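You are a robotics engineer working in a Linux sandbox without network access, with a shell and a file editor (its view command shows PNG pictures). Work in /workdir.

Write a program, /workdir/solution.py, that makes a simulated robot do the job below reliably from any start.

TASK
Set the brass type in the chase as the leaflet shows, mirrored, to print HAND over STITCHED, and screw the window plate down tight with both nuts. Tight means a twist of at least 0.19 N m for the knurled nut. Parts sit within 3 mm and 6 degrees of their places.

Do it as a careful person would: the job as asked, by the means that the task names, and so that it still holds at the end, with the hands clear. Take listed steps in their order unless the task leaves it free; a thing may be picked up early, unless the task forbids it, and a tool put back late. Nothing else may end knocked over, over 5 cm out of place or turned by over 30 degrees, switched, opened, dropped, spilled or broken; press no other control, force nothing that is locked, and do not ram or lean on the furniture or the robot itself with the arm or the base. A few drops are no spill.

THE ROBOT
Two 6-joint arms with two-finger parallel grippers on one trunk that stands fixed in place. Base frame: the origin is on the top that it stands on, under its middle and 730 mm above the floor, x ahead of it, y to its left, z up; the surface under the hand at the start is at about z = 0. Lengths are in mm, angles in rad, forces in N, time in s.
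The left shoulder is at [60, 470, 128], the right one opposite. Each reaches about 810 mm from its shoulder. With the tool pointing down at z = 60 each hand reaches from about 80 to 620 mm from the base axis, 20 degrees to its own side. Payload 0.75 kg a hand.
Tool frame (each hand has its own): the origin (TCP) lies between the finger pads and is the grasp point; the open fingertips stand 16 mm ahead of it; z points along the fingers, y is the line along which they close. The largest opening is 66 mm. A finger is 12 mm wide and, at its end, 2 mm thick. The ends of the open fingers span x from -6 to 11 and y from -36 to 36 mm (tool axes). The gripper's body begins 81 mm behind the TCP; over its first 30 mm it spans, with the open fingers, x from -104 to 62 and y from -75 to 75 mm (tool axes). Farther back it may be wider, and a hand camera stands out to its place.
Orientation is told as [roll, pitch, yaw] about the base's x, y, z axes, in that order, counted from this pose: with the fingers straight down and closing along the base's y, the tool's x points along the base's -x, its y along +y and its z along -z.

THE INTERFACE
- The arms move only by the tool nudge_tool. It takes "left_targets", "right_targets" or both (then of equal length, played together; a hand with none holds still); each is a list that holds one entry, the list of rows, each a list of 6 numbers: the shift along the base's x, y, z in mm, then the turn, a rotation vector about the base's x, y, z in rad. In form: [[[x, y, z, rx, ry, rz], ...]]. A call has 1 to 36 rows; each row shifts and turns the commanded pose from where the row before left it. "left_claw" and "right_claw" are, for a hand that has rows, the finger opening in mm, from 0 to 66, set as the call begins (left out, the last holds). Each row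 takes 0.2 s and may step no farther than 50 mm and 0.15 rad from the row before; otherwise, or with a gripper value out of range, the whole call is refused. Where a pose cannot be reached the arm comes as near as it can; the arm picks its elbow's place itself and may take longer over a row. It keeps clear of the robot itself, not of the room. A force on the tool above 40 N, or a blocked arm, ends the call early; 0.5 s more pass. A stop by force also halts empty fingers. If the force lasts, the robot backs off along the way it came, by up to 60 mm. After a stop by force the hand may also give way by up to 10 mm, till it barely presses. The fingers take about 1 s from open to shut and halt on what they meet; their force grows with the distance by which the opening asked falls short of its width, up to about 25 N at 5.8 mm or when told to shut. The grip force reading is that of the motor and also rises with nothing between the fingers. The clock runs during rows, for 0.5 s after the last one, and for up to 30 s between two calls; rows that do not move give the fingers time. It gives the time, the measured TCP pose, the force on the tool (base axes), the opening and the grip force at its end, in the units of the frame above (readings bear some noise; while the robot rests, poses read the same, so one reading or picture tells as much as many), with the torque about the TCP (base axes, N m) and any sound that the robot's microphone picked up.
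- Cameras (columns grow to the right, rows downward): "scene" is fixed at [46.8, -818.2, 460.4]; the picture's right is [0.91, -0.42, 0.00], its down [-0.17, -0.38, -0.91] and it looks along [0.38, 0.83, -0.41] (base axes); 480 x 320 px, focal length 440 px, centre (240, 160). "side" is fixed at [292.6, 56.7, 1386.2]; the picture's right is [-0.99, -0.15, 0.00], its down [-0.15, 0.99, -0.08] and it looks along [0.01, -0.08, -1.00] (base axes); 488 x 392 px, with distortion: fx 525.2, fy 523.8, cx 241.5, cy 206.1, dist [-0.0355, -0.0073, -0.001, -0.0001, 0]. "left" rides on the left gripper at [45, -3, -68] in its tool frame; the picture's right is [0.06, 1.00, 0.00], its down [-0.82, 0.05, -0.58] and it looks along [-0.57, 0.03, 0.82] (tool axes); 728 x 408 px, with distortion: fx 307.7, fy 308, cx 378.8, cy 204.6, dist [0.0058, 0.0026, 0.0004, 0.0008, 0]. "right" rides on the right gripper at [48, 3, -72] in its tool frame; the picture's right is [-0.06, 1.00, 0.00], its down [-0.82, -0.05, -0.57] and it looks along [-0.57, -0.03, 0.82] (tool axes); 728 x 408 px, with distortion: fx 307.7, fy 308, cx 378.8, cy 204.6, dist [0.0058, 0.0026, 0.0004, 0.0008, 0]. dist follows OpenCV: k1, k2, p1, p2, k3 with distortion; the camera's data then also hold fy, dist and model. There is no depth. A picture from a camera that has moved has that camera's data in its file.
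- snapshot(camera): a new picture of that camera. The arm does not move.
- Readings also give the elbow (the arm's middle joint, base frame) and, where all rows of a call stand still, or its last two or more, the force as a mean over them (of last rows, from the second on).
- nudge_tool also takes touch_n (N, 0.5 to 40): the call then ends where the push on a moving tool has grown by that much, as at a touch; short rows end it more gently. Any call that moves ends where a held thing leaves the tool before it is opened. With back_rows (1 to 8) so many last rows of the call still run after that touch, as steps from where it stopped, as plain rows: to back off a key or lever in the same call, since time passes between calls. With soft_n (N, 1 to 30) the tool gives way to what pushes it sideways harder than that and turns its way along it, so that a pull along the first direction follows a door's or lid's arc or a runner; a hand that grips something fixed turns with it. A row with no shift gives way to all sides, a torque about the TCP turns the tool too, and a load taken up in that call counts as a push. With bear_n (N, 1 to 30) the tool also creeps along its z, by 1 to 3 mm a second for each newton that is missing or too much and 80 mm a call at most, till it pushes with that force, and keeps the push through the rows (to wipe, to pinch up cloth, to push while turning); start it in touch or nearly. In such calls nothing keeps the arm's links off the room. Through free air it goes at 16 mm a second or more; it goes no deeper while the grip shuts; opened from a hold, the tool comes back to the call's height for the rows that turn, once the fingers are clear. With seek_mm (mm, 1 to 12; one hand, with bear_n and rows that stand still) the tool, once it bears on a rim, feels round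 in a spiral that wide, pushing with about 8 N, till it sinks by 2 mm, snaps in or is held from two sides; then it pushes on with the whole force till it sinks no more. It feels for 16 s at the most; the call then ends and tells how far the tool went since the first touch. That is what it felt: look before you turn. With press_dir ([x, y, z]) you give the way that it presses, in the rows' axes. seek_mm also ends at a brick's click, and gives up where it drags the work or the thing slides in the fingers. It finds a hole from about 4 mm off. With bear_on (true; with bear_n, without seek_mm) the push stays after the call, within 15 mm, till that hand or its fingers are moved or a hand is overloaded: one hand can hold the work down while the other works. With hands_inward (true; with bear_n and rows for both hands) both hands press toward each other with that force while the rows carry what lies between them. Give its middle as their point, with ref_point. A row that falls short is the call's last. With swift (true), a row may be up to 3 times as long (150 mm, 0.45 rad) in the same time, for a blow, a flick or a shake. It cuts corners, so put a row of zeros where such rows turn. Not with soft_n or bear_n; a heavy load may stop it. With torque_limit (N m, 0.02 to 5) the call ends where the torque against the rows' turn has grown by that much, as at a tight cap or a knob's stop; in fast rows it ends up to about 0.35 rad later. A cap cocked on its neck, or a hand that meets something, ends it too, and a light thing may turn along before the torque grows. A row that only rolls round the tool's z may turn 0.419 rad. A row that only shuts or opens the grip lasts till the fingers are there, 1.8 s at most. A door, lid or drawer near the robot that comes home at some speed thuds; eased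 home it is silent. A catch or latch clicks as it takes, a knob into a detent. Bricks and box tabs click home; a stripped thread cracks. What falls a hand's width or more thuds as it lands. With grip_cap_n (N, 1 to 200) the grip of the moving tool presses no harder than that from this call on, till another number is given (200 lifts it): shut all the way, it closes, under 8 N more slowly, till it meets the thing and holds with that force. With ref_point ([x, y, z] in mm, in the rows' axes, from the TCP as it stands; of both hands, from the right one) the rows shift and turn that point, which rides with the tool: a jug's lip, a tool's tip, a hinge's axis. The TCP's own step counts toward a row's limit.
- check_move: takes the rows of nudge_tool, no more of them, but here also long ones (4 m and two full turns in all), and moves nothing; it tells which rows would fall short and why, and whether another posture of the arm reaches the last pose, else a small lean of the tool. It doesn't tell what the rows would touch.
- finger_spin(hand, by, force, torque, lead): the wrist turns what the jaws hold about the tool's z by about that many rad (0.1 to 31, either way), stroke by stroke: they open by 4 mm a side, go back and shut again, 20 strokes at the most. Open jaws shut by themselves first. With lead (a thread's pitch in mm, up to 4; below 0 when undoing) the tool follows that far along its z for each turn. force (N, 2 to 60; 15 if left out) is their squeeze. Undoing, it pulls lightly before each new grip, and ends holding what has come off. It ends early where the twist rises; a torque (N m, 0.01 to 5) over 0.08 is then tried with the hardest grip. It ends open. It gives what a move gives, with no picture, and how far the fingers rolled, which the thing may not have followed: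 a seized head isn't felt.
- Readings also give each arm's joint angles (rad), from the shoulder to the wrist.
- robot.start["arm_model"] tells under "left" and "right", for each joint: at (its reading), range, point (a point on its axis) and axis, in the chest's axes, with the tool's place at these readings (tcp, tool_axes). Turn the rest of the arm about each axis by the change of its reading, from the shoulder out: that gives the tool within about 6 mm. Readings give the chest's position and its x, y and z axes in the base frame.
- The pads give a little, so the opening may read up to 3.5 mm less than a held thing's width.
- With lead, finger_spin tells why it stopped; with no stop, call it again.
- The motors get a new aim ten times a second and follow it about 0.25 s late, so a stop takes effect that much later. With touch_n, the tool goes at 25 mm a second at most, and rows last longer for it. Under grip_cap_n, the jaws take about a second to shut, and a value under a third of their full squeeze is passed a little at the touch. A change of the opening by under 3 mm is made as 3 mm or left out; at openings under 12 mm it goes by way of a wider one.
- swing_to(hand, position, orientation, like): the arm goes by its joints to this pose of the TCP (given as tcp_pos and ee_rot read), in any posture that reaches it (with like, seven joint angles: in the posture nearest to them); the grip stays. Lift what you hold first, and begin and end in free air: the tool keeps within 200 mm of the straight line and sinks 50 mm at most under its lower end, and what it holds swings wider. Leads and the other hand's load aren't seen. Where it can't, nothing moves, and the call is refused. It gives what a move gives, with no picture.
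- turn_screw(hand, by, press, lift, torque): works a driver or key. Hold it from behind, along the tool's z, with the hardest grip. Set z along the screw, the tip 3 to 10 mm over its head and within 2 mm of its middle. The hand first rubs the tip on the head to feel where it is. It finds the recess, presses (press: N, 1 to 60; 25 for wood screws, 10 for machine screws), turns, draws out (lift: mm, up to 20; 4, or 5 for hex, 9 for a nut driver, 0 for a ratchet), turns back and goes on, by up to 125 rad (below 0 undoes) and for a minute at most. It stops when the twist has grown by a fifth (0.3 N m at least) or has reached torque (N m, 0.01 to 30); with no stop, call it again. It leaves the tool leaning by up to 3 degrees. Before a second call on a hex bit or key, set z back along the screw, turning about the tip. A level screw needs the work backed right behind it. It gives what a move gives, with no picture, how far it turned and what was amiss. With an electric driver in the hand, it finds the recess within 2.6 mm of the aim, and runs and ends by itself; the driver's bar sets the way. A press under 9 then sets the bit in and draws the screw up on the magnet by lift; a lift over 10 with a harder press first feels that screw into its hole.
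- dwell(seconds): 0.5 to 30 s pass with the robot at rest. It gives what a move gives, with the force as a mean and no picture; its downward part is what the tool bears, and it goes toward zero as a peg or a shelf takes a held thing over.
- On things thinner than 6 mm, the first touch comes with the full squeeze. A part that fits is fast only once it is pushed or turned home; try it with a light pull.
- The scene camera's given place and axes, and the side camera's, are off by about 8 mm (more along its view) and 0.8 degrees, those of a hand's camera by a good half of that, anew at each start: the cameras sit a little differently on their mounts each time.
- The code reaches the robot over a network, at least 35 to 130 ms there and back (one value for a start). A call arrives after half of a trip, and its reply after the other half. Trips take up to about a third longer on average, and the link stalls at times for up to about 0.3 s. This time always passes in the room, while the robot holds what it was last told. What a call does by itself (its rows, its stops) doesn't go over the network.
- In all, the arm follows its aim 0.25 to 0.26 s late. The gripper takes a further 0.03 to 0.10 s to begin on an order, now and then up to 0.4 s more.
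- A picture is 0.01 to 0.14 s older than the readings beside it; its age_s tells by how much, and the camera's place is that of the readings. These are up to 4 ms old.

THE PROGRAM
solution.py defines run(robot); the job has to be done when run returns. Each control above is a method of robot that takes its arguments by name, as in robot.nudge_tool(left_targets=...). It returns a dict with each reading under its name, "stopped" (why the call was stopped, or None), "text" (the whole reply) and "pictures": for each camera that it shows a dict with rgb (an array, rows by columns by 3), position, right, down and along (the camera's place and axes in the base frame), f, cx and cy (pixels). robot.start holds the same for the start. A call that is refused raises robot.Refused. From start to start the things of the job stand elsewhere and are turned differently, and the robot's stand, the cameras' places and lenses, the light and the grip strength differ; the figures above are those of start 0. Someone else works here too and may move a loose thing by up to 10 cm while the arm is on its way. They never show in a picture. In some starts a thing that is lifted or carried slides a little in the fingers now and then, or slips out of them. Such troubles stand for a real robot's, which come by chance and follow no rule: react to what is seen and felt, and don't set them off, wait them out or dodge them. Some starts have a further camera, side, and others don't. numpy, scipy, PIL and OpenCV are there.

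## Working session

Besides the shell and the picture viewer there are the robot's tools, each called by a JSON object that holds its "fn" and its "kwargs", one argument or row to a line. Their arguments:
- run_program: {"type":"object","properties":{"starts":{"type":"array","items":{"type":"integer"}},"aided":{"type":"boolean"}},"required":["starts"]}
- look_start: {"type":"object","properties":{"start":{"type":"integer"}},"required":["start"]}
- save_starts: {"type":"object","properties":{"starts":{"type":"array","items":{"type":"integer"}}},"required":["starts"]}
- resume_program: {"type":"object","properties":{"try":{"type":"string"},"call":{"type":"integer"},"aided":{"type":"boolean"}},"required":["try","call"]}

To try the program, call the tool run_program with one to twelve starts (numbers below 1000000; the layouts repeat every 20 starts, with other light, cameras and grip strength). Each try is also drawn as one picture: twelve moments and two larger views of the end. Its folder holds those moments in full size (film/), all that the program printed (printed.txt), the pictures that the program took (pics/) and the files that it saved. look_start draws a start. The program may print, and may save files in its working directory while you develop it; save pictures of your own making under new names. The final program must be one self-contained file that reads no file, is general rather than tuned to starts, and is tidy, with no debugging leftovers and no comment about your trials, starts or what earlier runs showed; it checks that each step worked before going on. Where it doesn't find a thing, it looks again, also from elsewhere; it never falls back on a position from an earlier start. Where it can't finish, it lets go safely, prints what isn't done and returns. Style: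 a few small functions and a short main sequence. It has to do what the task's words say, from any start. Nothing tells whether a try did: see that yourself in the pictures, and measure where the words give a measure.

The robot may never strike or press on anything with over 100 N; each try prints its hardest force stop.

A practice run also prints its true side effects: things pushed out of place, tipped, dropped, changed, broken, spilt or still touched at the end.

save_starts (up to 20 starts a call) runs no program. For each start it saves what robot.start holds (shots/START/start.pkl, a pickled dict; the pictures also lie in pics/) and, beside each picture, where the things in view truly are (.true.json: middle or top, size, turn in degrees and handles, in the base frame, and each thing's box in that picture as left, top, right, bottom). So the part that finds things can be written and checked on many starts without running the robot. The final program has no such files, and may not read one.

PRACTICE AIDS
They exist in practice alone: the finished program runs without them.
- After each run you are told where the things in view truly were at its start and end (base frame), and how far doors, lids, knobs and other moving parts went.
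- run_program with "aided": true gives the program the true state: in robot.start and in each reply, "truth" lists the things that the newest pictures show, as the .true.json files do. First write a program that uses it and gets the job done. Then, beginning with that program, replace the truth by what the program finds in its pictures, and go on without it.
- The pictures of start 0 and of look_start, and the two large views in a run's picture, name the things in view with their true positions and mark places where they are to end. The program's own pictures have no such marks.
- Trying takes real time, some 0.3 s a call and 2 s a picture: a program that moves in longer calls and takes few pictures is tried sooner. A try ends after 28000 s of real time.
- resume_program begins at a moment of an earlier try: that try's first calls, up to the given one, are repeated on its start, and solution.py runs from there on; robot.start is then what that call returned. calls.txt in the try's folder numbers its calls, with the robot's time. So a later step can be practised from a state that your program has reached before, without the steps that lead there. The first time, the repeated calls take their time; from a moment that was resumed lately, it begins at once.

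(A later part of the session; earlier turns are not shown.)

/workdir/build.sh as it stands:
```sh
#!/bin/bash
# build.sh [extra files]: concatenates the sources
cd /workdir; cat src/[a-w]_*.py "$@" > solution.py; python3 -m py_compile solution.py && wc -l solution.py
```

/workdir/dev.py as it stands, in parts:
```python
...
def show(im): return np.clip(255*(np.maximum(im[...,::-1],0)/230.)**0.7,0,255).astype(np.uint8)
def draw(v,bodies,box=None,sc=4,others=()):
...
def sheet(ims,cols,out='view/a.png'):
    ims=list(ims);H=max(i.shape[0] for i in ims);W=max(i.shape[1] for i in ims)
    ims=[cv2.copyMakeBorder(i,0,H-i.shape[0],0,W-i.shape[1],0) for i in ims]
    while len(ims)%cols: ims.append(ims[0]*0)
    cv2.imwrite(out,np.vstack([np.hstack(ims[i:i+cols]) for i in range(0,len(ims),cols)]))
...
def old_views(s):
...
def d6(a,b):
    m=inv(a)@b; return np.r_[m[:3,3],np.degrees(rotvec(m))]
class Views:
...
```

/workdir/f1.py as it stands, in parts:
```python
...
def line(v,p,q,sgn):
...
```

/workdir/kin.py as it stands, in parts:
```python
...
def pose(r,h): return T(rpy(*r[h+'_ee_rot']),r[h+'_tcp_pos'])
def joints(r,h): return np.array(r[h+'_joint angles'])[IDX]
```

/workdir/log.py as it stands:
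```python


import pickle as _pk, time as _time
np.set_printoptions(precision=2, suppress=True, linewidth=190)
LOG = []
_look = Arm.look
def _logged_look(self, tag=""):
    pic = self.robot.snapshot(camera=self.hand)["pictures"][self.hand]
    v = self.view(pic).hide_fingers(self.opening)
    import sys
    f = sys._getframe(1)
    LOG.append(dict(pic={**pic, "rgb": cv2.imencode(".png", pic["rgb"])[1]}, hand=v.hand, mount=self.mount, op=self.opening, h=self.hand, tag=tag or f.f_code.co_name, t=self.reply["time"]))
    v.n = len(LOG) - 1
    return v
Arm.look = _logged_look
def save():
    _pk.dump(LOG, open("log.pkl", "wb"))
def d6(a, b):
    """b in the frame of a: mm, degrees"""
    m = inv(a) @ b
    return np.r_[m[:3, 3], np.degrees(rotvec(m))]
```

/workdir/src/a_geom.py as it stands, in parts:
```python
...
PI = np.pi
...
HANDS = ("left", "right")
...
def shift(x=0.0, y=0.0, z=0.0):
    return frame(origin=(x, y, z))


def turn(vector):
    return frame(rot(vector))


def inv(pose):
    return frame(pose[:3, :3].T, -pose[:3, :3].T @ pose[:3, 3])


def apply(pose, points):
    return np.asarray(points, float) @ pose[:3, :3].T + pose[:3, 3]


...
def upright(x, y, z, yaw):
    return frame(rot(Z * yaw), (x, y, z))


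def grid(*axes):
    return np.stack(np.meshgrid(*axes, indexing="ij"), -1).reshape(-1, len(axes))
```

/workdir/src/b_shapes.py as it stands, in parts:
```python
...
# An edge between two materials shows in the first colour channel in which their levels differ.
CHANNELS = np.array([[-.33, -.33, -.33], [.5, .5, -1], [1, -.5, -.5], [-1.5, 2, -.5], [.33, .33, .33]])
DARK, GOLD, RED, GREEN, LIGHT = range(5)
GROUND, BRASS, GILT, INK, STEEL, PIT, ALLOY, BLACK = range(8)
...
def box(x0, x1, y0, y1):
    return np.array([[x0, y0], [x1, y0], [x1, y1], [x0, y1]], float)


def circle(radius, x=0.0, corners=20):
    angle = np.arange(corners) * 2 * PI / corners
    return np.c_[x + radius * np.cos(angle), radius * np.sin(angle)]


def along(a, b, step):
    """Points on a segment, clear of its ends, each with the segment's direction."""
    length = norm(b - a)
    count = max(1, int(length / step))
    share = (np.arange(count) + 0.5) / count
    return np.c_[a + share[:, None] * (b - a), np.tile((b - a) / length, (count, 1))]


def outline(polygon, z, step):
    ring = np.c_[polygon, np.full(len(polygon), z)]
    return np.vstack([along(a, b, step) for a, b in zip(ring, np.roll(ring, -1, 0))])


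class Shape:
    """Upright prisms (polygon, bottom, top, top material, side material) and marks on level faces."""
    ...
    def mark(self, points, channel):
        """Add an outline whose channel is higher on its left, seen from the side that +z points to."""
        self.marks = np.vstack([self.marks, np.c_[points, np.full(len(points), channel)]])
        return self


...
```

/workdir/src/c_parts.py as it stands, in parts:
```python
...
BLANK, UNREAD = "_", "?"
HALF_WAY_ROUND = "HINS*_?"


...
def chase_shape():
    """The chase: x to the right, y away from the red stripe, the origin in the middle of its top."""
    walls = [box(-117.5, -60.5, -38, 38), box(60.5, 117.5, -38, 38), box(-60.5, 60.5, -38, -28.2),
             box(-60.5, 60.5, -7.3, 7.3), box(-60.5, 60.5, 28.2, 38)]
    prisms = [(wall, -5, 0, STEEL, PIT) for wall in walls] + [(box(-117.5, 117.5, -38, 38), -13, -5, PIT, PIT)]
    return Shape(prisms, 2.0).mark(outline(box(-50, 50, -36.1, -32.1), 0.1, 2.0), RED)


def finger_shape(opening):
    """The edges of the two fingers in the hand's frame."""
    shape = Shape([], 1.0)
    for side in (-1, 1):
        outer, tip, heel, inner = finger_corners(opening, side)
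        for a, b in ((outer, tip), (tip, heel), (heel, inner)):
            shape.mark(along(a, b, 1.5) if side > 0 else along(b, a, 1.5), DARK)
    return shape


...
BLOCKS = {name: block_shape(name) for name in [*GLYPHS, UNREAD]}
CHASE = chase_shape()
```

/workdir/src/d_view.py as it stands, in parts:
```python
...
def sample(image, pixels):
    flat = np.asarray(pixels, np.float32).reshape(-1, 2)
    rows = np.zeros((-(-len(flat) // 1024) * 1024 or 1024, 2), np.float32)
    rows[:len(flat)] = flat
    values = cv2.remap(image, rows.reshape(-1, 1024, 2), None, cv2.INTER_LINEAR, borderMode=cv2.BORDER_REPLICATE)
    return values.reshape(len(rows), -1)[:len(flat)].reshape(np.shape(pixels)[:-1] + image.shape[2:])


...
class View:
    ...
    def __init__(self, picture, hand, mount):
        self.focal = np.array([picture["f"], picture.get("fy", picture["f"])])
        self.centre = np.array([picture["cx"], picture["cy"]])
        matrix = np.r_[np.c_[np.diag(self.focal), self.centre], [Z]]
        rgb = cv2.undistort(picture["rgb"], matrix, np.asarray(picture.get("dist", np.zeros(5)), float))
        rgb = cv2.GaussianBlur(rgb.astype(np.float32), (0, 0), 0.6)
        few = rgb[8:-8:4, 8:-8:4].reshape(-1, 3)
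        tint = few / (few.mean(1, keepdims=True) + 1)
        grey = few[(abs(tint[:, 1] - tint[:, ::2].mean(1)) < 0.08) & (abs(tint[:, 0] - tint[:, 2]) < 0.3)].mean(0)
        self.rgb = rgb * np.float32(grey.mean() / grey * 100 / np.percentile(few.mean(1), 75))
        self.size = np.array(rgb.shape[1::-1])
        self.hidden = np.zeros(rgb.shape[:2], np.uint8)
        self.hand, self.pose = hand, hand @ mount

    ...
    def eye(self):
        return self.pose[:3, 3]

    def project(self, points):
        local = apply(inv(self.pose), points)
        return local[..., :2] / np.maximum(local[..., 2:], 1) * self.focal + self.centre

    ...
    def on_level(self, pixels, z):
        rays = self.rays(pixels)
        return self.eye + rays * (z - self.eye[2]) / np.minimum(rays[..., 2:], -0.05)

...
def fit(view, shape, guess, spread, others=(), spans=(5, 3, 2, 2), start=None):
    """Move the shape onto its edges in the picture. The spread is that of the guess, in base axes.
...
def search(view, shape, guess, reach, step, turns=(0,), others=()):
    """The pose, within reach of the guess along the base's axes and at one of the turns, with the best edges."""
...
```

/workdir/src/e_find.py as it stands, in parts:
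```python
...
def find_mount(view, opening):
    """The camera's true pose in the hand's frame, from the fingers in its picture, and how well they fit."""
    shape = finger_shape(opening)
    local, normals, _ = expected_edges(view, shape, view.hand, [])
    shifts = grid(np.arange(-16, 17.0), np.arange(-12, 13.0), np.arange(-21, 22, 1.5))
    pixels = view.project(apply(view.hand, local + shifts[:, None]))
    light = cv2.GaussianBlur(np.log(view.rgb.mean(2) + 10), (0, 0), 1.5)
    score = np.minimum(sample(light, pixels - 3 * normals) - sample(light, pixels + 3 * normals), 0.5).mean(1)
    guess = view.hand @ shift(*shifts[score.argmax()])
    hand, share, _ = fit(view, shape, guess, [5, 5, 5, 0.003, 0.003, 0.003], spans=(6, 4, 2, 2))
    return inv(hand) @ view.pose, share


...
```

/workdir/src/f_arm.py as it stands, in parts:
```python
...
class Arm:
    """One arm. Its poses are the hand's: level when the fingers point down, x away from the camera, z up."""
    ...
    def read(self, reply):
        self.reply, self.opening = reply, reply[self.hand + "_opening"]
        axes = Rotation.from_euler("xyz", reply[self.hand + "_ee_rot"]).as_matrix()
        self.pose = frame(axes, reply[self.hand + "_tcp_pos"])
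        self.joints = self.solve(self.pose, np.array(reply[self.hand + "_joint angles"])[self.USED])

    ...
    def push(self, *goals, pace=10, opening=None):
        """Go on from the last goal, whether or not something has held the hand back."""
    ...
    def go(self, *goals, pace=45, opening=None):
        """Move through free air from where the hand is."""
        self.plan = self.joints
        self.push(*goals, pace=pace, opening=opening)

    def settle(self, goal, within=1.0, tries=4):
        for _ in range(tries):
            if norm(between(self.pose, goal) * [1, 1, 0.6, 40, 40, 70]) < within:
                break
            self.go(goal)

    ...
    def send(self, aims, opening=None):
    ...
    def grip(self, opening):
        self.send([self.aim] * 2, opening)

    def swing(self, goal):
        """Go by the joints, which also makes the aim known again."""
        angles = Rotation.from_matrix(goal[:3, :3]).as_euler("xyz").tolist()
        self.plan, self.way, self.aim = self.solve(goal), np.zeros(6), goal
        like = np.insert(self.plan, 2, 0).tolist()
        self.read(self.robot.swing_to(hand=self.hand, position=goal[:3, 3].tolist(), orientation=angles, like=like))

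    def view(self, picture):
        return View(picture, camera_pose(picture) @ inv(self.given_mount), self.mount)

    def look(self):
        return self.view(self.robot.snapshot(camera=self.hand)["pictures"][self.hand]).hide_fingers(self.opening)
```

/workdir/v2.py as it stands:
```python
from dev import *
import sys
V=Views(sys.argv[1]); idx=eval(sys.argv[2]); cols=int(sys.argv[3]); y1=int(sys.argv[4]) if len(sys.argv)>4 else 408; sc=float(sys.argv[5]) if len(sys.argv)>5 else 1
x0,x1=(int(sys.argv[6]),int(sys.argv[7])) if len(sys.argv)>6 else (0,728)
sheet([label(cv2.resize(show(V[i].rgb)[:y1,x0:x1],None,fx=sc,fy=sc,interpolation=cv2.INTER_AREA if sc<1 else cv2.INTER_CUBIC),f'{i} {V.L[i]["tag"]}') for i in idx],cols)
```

View /workdir/view/a.png

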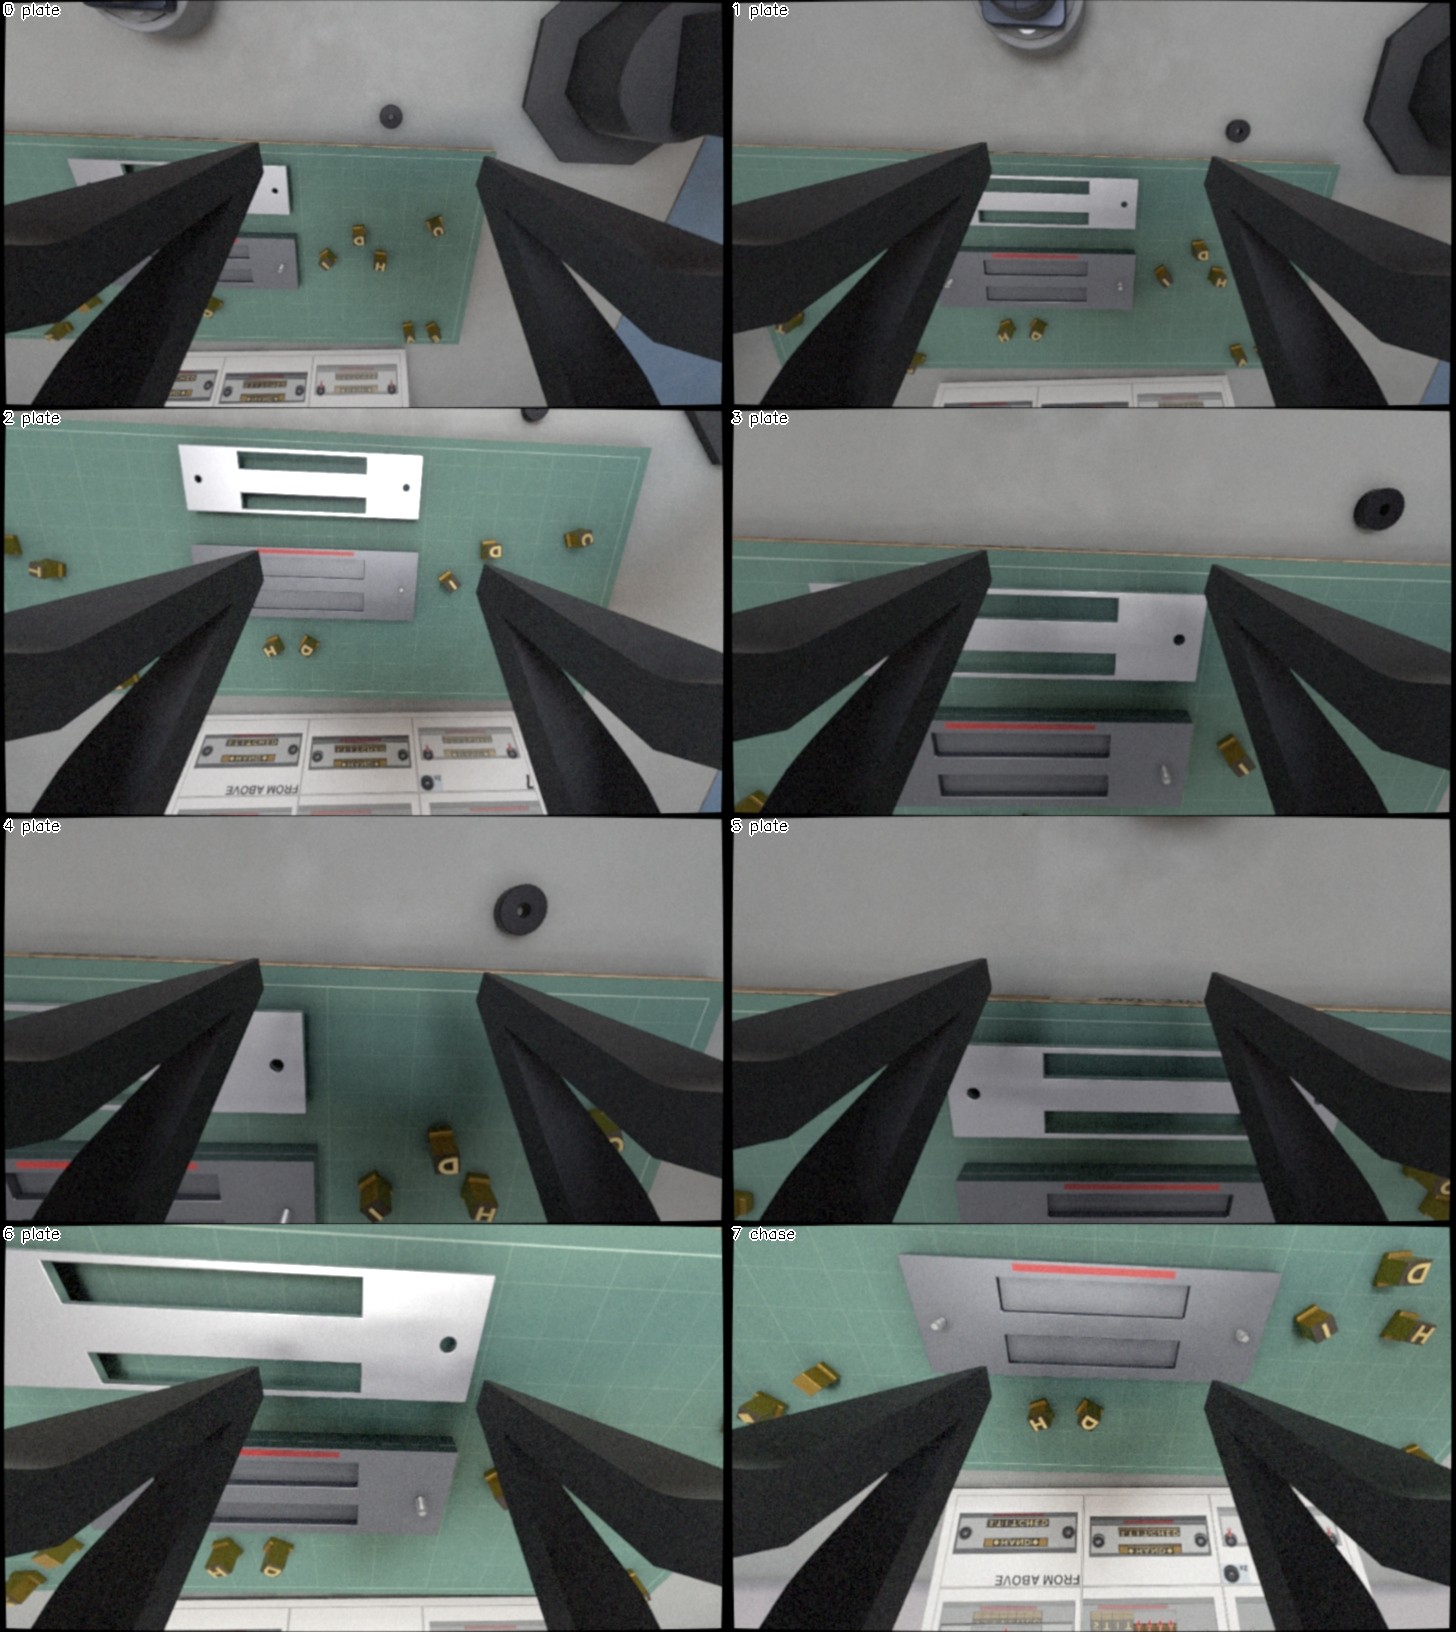

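```bash
cd /workdir && python3 v2.py 007 "[42,44,45,47,48,50,52,53,55,56,57,58]" 3 260 1 120 630
```

```text
(no output)
```

View /workdir/view/a.png

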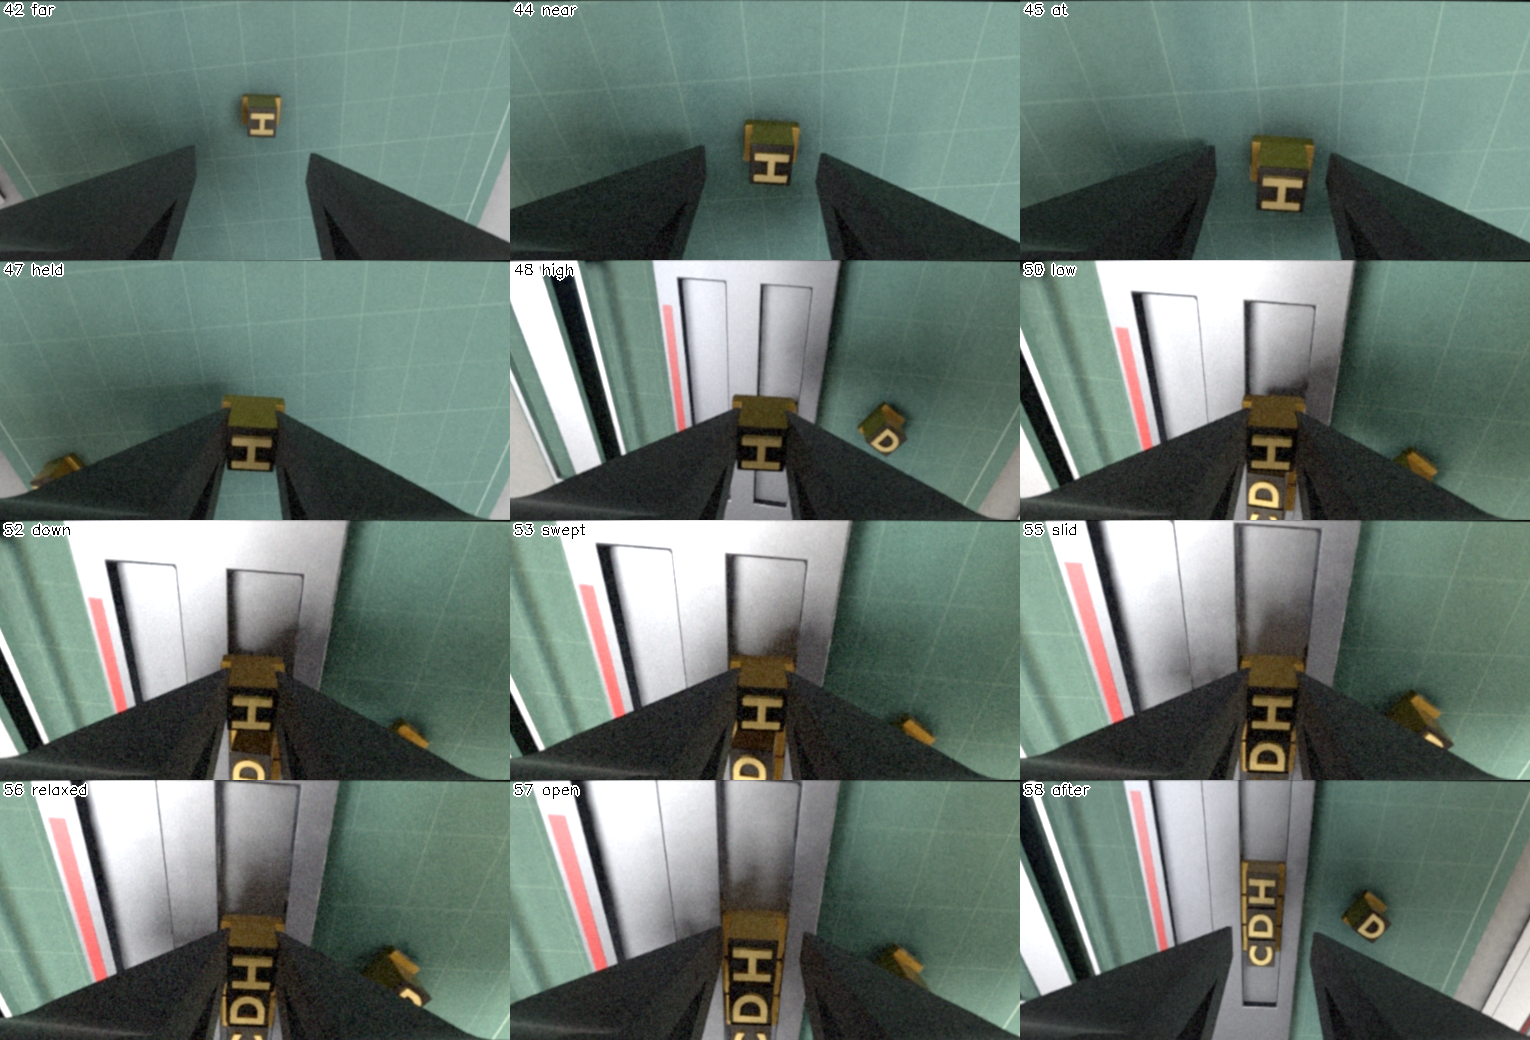

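```bash
cd /workdir
sed -i 's/box(-117.5, 117.5, -38, 38), -13, -5/box(-117.5, 117.5, -38, 38), -15, -5/' src/c_parts.py
cat > m1.py <<'EOF'
from dev import *
V=Views('007'); ims=[]
for i in (0,6,7,42,47,52): 
    r=cv2.imdecode(V.L[i]['pic']['rgb'],1); print(i,r[330:380,150:200].mean((0,1)),np.median(r[10:100,600:700].reshape(-1,3),0))
def rect(v,P,x0,x1,y0,y1,s):
    xs=np.arange(x0,x1,1/s); ys=np.arange(y1,y0,-1/s); g=grid(ys,xs,[0])[:,[1,0,2]]
    im=show(sample(v.rgb,v.project(apply(P,g))).reshape(len(ys),len(xs),3)*0.7)
    for x in range(int(x0//10*10),int(x1),10): cv2.line(im,(int((x-x0)*s),0),(int((x-x0)*s),8 if x%50 else 20),(0,0,255))
    for y in range(int(y0//10*10),int(y1),10): cv2.line(im,(0,int((y1-y)*s)),(8 if y%50 else 20,int((y1-y)*s)),(0,0,255))
    return im
for i in (2,6,3,5):
    v=V[i]; C=upright(300,-6,31,-PI/2); C=search(v,CHASE,C,(18,18,9),3,np.radians([-4,-2,0,2,4])); C,q,n=fit(v,CHASE,C,[20,20,20,.06,.06,.1],spans=(8,5,3,2,2)); print(i,d6(np.eye(4),C),q,n)
    ims.append(rect(v,C@shift(0,-100,1.5),-130,130,-40,40,5))
sheet(ims,1)
EOF
python3 m1.py
```

```text
0 [24.88 24.79 25.05] [16. 16. 17.]
6 [17.9  21.05 20.4 ] [41. 58. 55.]
7 [21.93 21.61 22.73] [31. 44. 41.]
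42 [10.29 10.43 10.75] [53. 72. 67.]
47 [7.57 7.59 8.3 ] [43. 61. 56.]
52 [8.03 8.37 8.96] [19. 28. 24.]
2 [300.81  -6.43  30.61   0.23  -2.93 -88.85] 0.9071661237785016 557
6 [299.32  -5.88  33.01  -0.9   -0.77 -89.45] 0.8434237995824635 404
3 [298.    -4.63  31.31  -0.9   -0.28 -89.16] 0.8101788170563962 589
5 [295.74  -4.52  30.87  -0.99   0.66 -88.45] 0.7873417721518987 311
```

View /workdir/view/a.png

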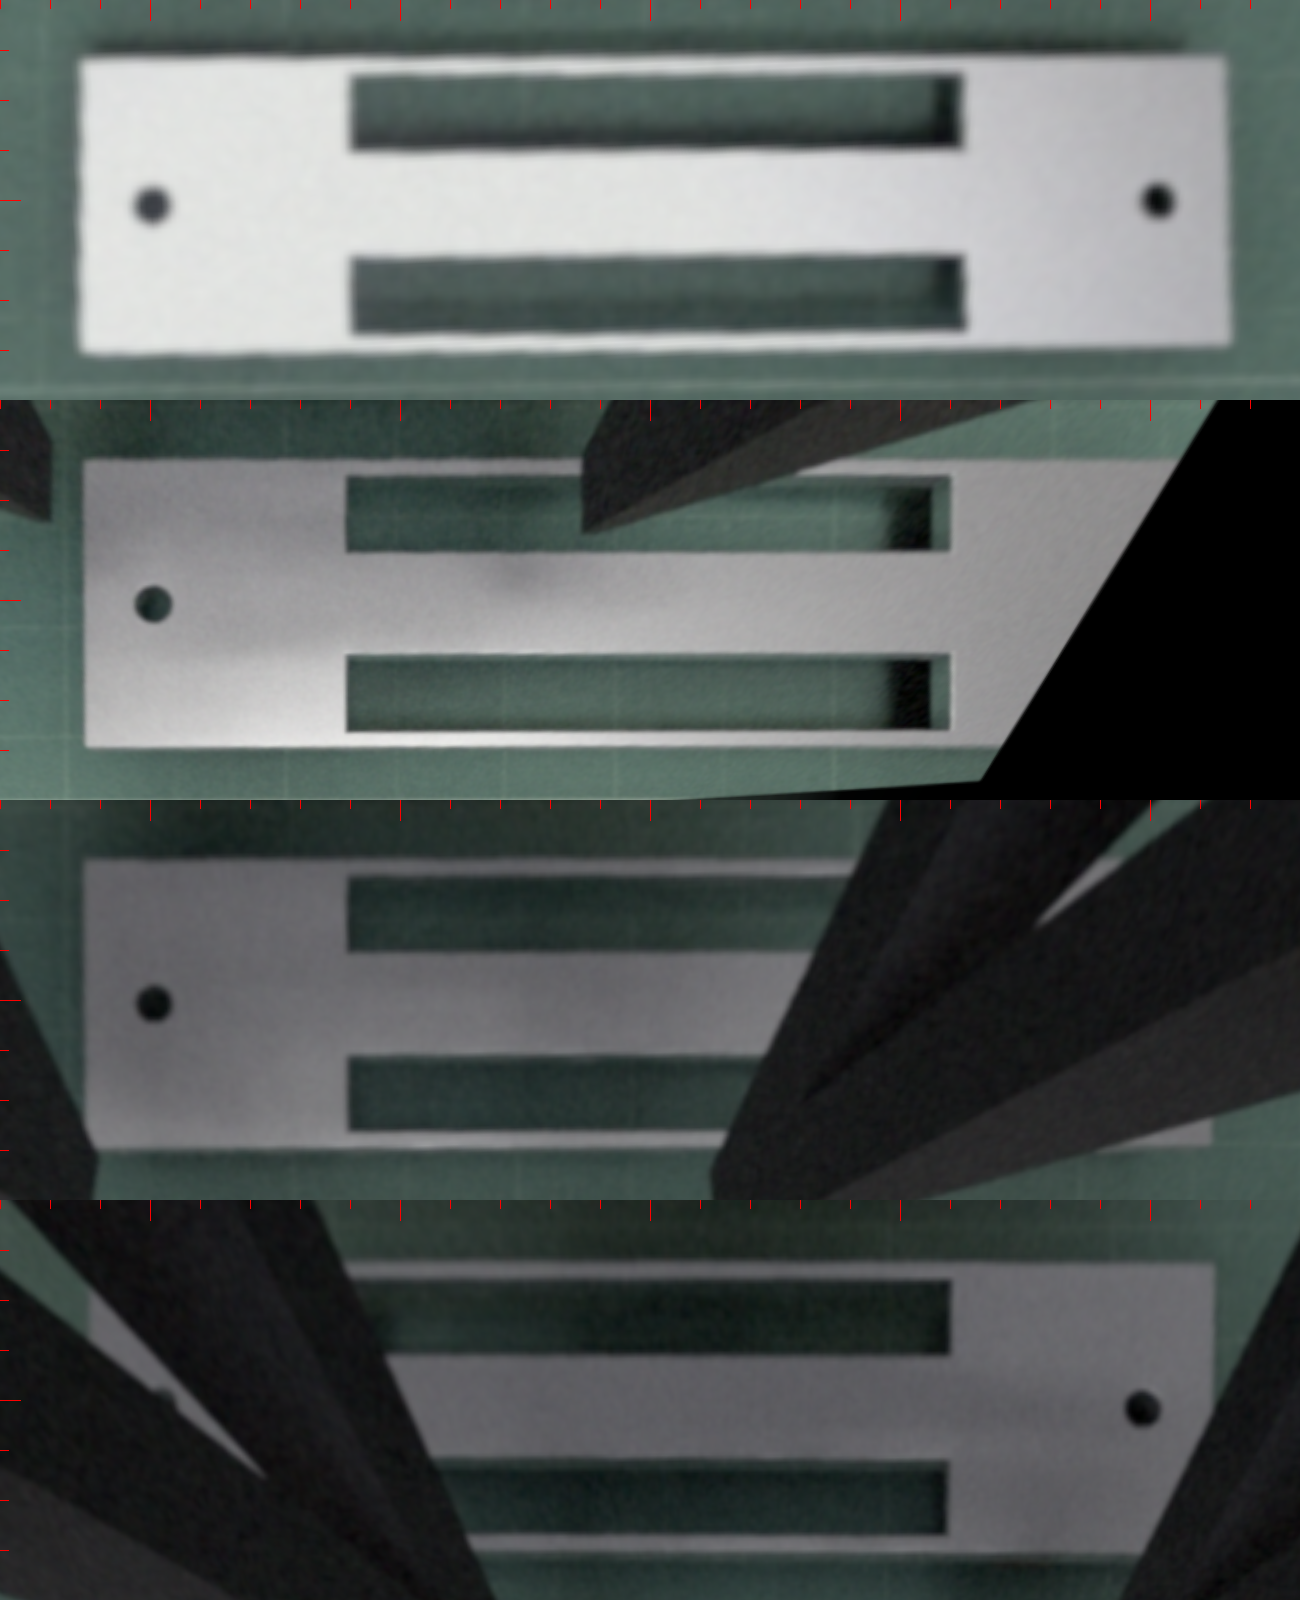

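```bash
cd /workdir
cat > m2.py <<'EOF'
from dev import *
V=Views('007'); ims=[]
def crop(v,u,r=36,s=5): u=np.int32(u); return cv2.resize(cv2.copyMakeBorder(show(v.rgb*1.5),r,r,r,r,0)[u[1]:u[1]+2*r,u[0]:u[0]+2*r],None,fx=s,fy=s,interpolation=cv2.INTER_CUBIC)
for i,u in ((4,(520,93)),(3,(651,101)),(6,(421,281)),(7,(210,100))): ims.append(crop(V[i],u))
st,W,M=old_views(5); ims.append(crop([v for v in W if v.tag=='op66'][0],(422,142)))
st,W,M=old_views(10); v=[v for v in W if v.tag=='survey'][2]; ims+=[crop(v,(113,25)),crop(v,(386,32))]
st,W,M=old_views(13); v=[v for v in W if v.tag=='op66'][0]; ims+=[crop(v,(125,126))]
sheet(ims,4)
EOF
python3 m2.py
```

```text
(no output)
```

View /workdir/view/a.png

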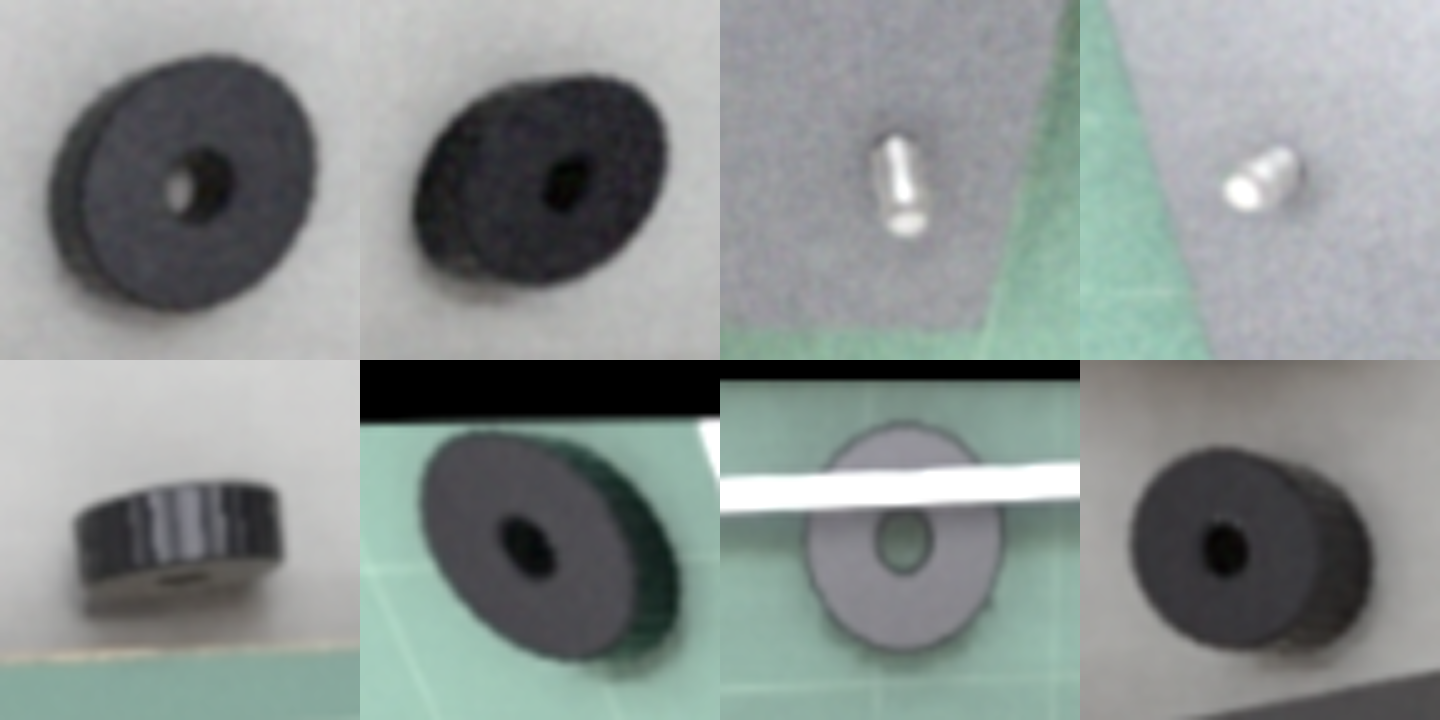

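```bash
cd /workdir && python3 - <<'EOF'
p='/workdir/src/b_shapes.py'; s=open(p).read()
s=s.replace("[[-.33, -.33, -.33], [.5","[[.4, -1.1, .2], [.5")
open(p,'w').write(s)
p='/workdir/src/c_parts.py'; s=open(p).read()
s=s.replace("shape.mark(along(a, b, 1.5) if side > 0 else along(b, a, 1.5), DARK)","shape.mark(along(b, a, 1.5) if side > 0 else along(a, b, 1.5), LIGHT)")
s=s.replace('''def finger_shape(''','''def plate_shape():
    """The window plate, with the axes of the chase and the origin in the middle of its underside."""
    bars = [box(-113, -60.6, -28.8, 28.8), box(60.6, 113, -28.8, 28.8), box(-60.6, 60.6, -28.8, -25.4),
            box(-60.6, 60.6, -10.2, 10.2), box(-60.6, 60.6, 25.4, 28.8)]
    shape = Shape([(bar, 0, 3, ALLOY, GROUND) for bar in bars], 2.0)
    for x in (-STUD, STUD):
        shape.mark(outline(circle(3.65, x)[::-1], 3, 1.0), LIGHT)
    return shape


def nut_shape():
    """A knurled nut, the origin in its middle."""
    return Shape([(circle(13, corners=32), -5, 5, BLACK, BLACK)], 1.3).mark(outline(circle(3.6)[::-1], 5, 1.0), LIGHT)


def finger_shape(''')
s=s.replace("CHASE = chase_shape()","CHASE, PLATE, NUT = chase_shape(), plate_shape(), nut_shape()").replace('HALF_WAY_ROUND = "HINS*_?"','HALF_WAY_ROUND = "HINS*_?"\nSTUD = 99.0')
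open(p,'w').write(s)
p='/workdir/src/e_find.py'; s=open(p).read()
s=s.replace("sample(light, pixels - 3 * normals) - sample(light, pixels + 3 * normals)","sample(light, pixels + 3 * normals) - sample(light, pixels - 3 * normals)")
open(p,'w').write(s)
p='/workdir/src/d_view.py'; s=open(p).read()
s=s.replace("100 / np.percentile(few.mean(1), 75))","100 / np.median(rgb[8:110:4, 8:-8:4].mean(2)))")
open(p,'w').write(s)
EOF
cat > m3.py <<'EOF'
from dev import *
V=Views('007'); ims=[]
for i,u in ((4,(520,93)),(3,(651,101)),(0,(390,116))):
  v=V[i]
  for R,H in ((12,10),(13,10),(14,10),(13,8)):
    N=Shape([(circle(R, corners=32), -H/2, H/2, BLACK, BLACK)], 1.3).mark(outline(circle(R*.28)[::-1], H/2, 1.0), LIGHT)
    P,q,n=fit(v,N,shift(*v.on_level(u,7)),[10,10,20,.03,.03,.01]); print(i,R,H,d6(np.eye(4),P),q,n)
    ims.append(draw(v,[(N,P)],sc=3))
sheet(ims,4)
for i in (2,6,3,5):
    v=V[i]; P=upright(200,-6,30,-PI/2); P=search(v,PLATE,P,(18,18,9),3,np.radians([-4,-2,0,2,4])); P,q,n=fit(v,PLATE,P,[20,20,20,.06,.06,.1],spans=(8,5,3,2,2)); print(i,d6(np.eye(4),P),q,n)
EOF
python3 m3.py
cat > e2.py <<'EOF'


def run(robot):
    try: main(robot)
    finally: save()

def txt(r): return [l for l in r["text"].split("\n") if not l.startswith(("left_", "right_", "chest", "time", "left joints", "right joints"))]

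def main(robot):
    arms = L, R = [Arm(robot, h) for h in HANDS]
    for a in arms:
        a.mount, q = find_mount(a.view(robot.start["pictures"][a.hand]), a.opening); print(a.mount[:3, 3], q)
    C = upright(299, -7, 31, -PI / 2)
    R.swing(upright(230, -380, 250, 0)); L.swing(upright(250, 200, 250, 0))
    L.go(upright(300, 0, 150, -0.9))
    for k in range(7):
        if k: L.send([L.aim @ turn(Z * (0.7 if k < 4 else -1.4))])
        v = L.look("axis"); g = search(v, CHASE, C, (15, 15, 6), 3, np.radians([-3, 0, 3])); P, q, n = fit(v, CHASE, g, [20, 20, 20, .06, .06, .1], spans=(8, 5, 3, 2, 2)); print("axis", d6(np.eye(4), P), q, n, L.joints * 1000)
    L.swing(upright(250, 200, 200, 0))
    N = shift(*NUT0); hold = shift(1, 0, 12.5)
    for up in (70, 30, 16):
        L.go(shift(z=up) @ N @ hold, opening=44); L.settle(shift(z=up) @ N @ hold, 1.5, 2); v = L.look("near")
        P, q, n = fit(v, NUT, search(v, NUT, N, (12, 12, 6), 2), [10, 10, 10, .02, .02, .001]); print("  near", d6(N, P), q, n, "hand", d6(P @ hold, v.hand)); N = P
    L.go(N @ hold, pace=10); L.settle(N @ hold, 0.8, 3); v = L.look("at")
    P, q, n = fit(v, NUT, N, [10, 10, 10, .02, .02, .001]); print("  at", d6(N, P), q, n, "hand", d6(P @ hold, v.hand))
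    L.grip(0); print("  op", L.opening); L.look("shut")
    L.go(shift(z=75) @ L.pose); v = L.look("held")
    P, q, n = fit(v, NUT, search(v, NUT, v.hand @ inv(hold), (3, 3, 3), 1), [3, 3, 3, .03, .03, .001]); held = inv(v.hand) @ P; print("  held", d6(np.eye(4), held), q, n)
    stud = shift(-STUD, 0, 13 + 5) @ turn(Z * PI / 2)
    def where(dx, dy, dz): return C @ shift(dx, dy, dz) @ stud @ inv(held)
    def see(tag):
        nonlocal C, held
        v = L.look(tag); P, q1, n1 = fit(v, NUT, v.hand @ held, [1, 1, 1, .02, .02, .001], spans=(3, 2, 2)); held = inv(v.hand) @ P
        g = search(v, CHASE, C, (6, 6, 3), 1.5, np.radians([-1.5, 0, 1.5]), [(NUT, P)]) if tag in ("high",) else C
        C, q, n = fit(v, CHASE, g, [3, 3, 3, .02, .02, .02], [(NUT, P)])
        print("  ", tag, "nut on stud", d6(C @ stud, P), "q %.2f %d %.2f %d" % (q, n, q1, n1), "C", d6(np.eye(4), C))
    L.go(where(0, 0, 50)); see("high")
    L.go(where(0, 0, 20)); see("high")
    L.go(where(0, 0, 5)); L.settle(where(0, 0, 5)); see("low")
    L.settle(where(0, 0, 4), 0.6); see("low")
    L.go(where(0, 0, -3), pace=3); see("down")
    L.push(where(0, 0, -6), pace=3); see("down")
    for k in range(4):
        z = L.pose[2, 3]; r = robot.finger_spin(hand="left", by=12.0, lead=1.0, torque=0.3); L.read(r); print(txt(r), r["time"], L.pose[:3, 3], L.opening, L.joints[5], r["left_moment"]); L.look("spun")
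EOF
```

```text
4 12 10 [115.56 216.8   12.06   0.03  -0.5    0.03] 0.8481012658227848 67
4 13 10 [114.86 222.59  -0.55  -0.18  -0.37   0.  ] 0.8481012658227848 67
4 14 10 [114.15 228.61 -13.84  -0.4   -0.15  -0.03] 0.9107142857142857 102
4 13 8 [114.97 221.52   2.01  -0.25  -0.03  -0.04] 0.8607594936708861 68
3 12 10 [112.57 212.74   8.79  -0.74  -0.17   0.02] 0.7530864197530864 61
3 13 10 [111.74 225.55  -5.57  -1.14  -0.28   0.01] 0.8974358974358975 70
3 14 10 [110.92 238.14 -19.77  -1.65  -0.03  -0.05] 0.9181818181818182 101
3 13 8 [112.01 221.3   -0.43  -0.09   0.15  -0.07] 0.8947368421052632 68
0 12 10 [110.5  216.23  25.99  -0.04  -0.03   0.02] 0.6172839506172839 50
0 13 10 [113.86 217.57   0.47  -0.08  -0.05   0.04] 0.6705882352941176 57
0 14 10 [117.24 218.98 -25.36  -0.06  -0.04   0.04] 0.7433628318584071 84
0 13 8 [113.75 217.54   1.93  -0.04  -0.09   0.03] 0.6483516483516484 59
2 [200.57  -8.47  32.95  -0.44  -0.41 -88.59] 0.45006485084306097 347
6 [198.82  -6.72  31.69  -0.16  -0.86 -89.19] 0.8225419664268585 343
3 [197.46  -6.16  30.57  -0.37  -0.19 -88.93] 0.8469656992084432 321
5 [194.95  -6.76  30.53  -0.36  -0.46 -88.87] 0.7731707317073171 317
```

View /workdir/view/a.png

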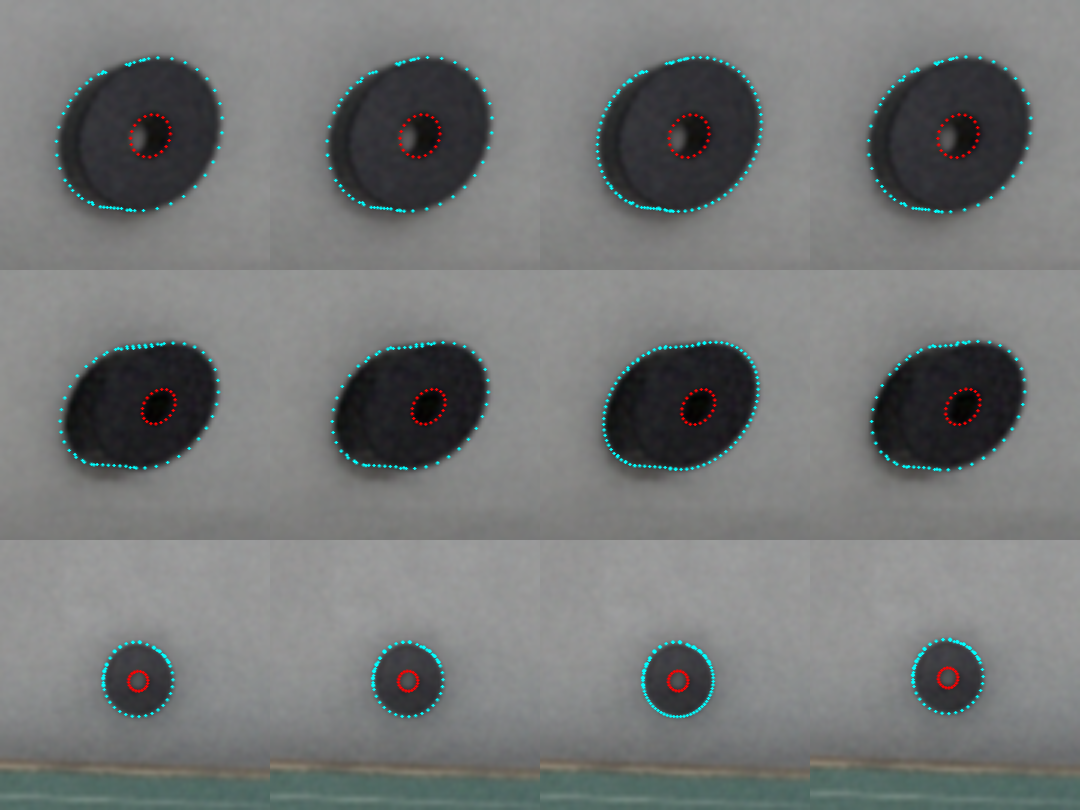

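```bash
cd /workdir && sed -i 's/circle(13, corners=32), -5, 5, BLACK, BLACK)\], 1.3).mark(outline(circle(3.6)\[::-1\], 5, 1.0)/circle(12.5, corners=32), -4.5, 4.5, BLACK, BLACK)], 1.2).mark(outline(circle(3.5)[::-1], 4.5, 1)/' src/c_parts.py && sed -i 's/\*NUT0/114, 219, 6/; s/shift(1, 0, 12.5)/shift(1, 0, 13)/; s/13 + 5)/13 + 4.5)/' e2.py && ./build.sh log.py e2.py
```

```text
679 solution.py
```

{"fn": "run_program", "kwargs": {
  "starts": [1],
  "aided": true
}}

```text
start 1: the program ran to its end; ended at 123 s after 56 calls; force stops 0; side effects: none; picture: runs/008_start1/film.png
truly, at the start (base frame, mm): type chase middle [300.0, -4.0, 29.0], turned -90.0 degrees; letter a block middle [414.0, 265.0, 27.0], turned 107.0 degrees; letter c block middle [242.0, 284.0, 27.0], turned -156.0 degrees; letter d block middle [374.0, -6.0, 27.0], turned 148.0 degrees; letter d block middle [258.0, 191.0, 27.0], turned 98.0 degrees; letter e block middle [413.0, 301.0, 27.0], turned 127.0 degrees; letter h block middle [294.0, 218.0, 27.0], turned 82.0 degrees; letter h block middle [376.0, -46.0, 27.0], turned -68.0 degrees; letter i block middle [294.0, 151.0, 27.0], turned 131.0 degrees; letter n block middle [422.0, -223.0, 27.0], turned -173.0 degrees; letter s block middle [428.0, -170.0, 27.0], turned -23.0 degrees; letter t block middle [293.0, -275.0, 27.0], turned -15.0 degrees; letter t block middle [365.0, -310.0, 27.0], turned -113.0 degrees; blank spacing block middle [350.0, -214.0, 25.0], turned 33.0 degrees; blank spacing block middle [372.0, -168.0, 25.0], turned 114.0 degrees; lozenge block middle [378.0, -269.0, 27.0], turned 139.0 degrees
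truly, at the end (base frame, mm): type chase middle [300.0, -4.0, 29.0], turned -90.0 degrees; letter a block middle [414.0, 265.0, 27.0], turned 107.0 degrees; letter c block middle [242.0, 284.0, 27.0], turned -156.0 degrees; letter d block middle [374.0, -6.0, 27.0], turned 148.0 degrees; letter d block middle [258.0, 191.0, 27.0], turned 98.0 degrees; letter e block middle [413.0, 301.0, 27.0], turned 127.0 degrees; letter h block middle [294.0, 218.0, 27.0], turned 82.0 degrees; letter h block middle [376.0, -46.0, 27.0], turned -68.0 degrees; letter i block middle [294.0, 151.0, 27.0], turned 131.0 degrees; letter n block middle [422.0, -223.0, 27.0], turned -173.0 degrees; letter s block middle [428.0, -170.0, 27.0], turned -23.0 degrees; letter t block middle [293.0, -275.0, 27.0], turned -15.0 degrees; letter t block middle [365.0, -310.0, 27.0], turned -113.0 degrees; blank spacing block middle [350.0, -214.0, 25.0], turned 33.0 degrees; blank spacing block middle [372.0, -168.0, 25.0], turned 114.0 degrees; lozenge block middle [378.0, -269.0, 27.0], turned 139.0 degrees
.33 1635.78  886.11]
axis [299.11  -7.75  31.31  -0.28  -1.21 -88.9 ] 0.9021113243761996 470 [1101.55  656.06  856.28    3.99 1634.27 1588.86]
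axis [298.81  -8.49  33.09  -0.86  -1.6  -89.01] 0.7158081705150977 403 [1102.1   657.46  854.13    0.95 1635.95 2286.24]
axis [297.86  -8.34  31.46  -0.06  -1.03 -89.28] 0.9546218487394958 568 [1101.67  660.6   844.21    2.   1642.19  901.87]
axis [298.08  -6.83  33.35   0.72   0.4  -89.31] 0.7705544933078394 403 [1101.88  659.56  847.41    3.13 1639.58 -502.84]
axis [298.44  -7.31  31.15   0.76  -0.55 -89.39] 0.6797385620915033 416 [ 1101.69   659.86   847.87    -0.4   1639.07 -1898.27]
  near [-0.68 -0.51  1.5  -0.1  -0.33 -0.  ] 0.7909090909090909 87 hand [ 1.04  0.57 68.78  0.01  0.23 -0.13]
  near [ 1.45 -0.    0.02 -0.1  -0.11  0.  ] 0.8130841121495327 87 hand [ 0.8  -1.44 30.8  -0.05  0.39  0.1 ]
  near [-0.43  0.27 -0.87 -0.34 -0.01  0.  ] 0.7946428571428571 89 hand [ 0.85 -0.83 18.32  0.31 -0.02 -0.03]
  at [ 0.29  0.42  0.28  0.36  0.22 -0.  ] 0.6216216216216216 69 hand [-0.17  0.18 -0.61 -0.42 -0.05 -0.21]
  op 24.7
  held [ -0.71   0.06 -13.11   0.09   0.17   0.  ] 0.5526315789473685 42
   high nut on stud [-2.37  0.59 50.57  1.5   0.52 -0.84] q 0.91 359 0.69 52 C [302.03  -8.4   31.93  -0.92  -1.46 -89.33]
   high nut on stud [ 2.81  0.8  17.75 -0.06  0.32  0.31] q 0.89 195 0.65 49 C [300.32  -7.07  30.9   -0.52  -1.38 -89.32]
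   low nut on stud [ 0.98  0.26  2.63 -0.34  0.87 -0.03] q 0.72 212 0.62 47 C [299.8   -6.95  31.78   0.38  -1.85 -89.39]
   low nut on stud [-1.66  0.18  3.48  0.46  0.28 -0.01] q 0.77 179 0.61 44 C [299.95  -7.    32.23   0.1   -2.07 -89.54]
   down nut on stud [-0.62  0.63  0.52  0.82  0.44 -0.08] q 0.69 167 0.69 50 C [299.49  -7.17  32.87  -0.19  -2.18 -89.47]
   down nut on stud [-0.2   0.11  1.38  0.58  2.01  0.02] q 0.63 154 0.69 48 C [299.49  -6.98  33.     0.74  -4.11 -89.54]
['fingers rolled: 9.948', 'strokes: 4', 'stopped: the grip shut on nothing'] 116.6 [300.4  90.2  69.2] 0.0 0.5234099984157876 [0.12, 0.1, -0.01]
['fingers rolled: 0.0', 'strokes: 0', 'stopped: the jaws are shut, and hold nothing'] 118.7 [300.3  90.3  68.9] 0.0 0.5236185084096125 [0.07, 0.09, 0.03]
['fingers rolled: 0.0', 'strokes: 0', 'stopped: the jaws are shut, and hold nothing'] 120.9 [300.   90.5  68.7] 0.0 0.5239710796850648 [0.04, 0.06, 0.03]
['fingers rolled: 0.0', 'strokes: 0', 'stopped: the jaws are shut, and hold nothing'] 123.1 [300.   90.6  68.5] 0.0 0.5238574862270333 [0.06, 0.1, 0.02]
```

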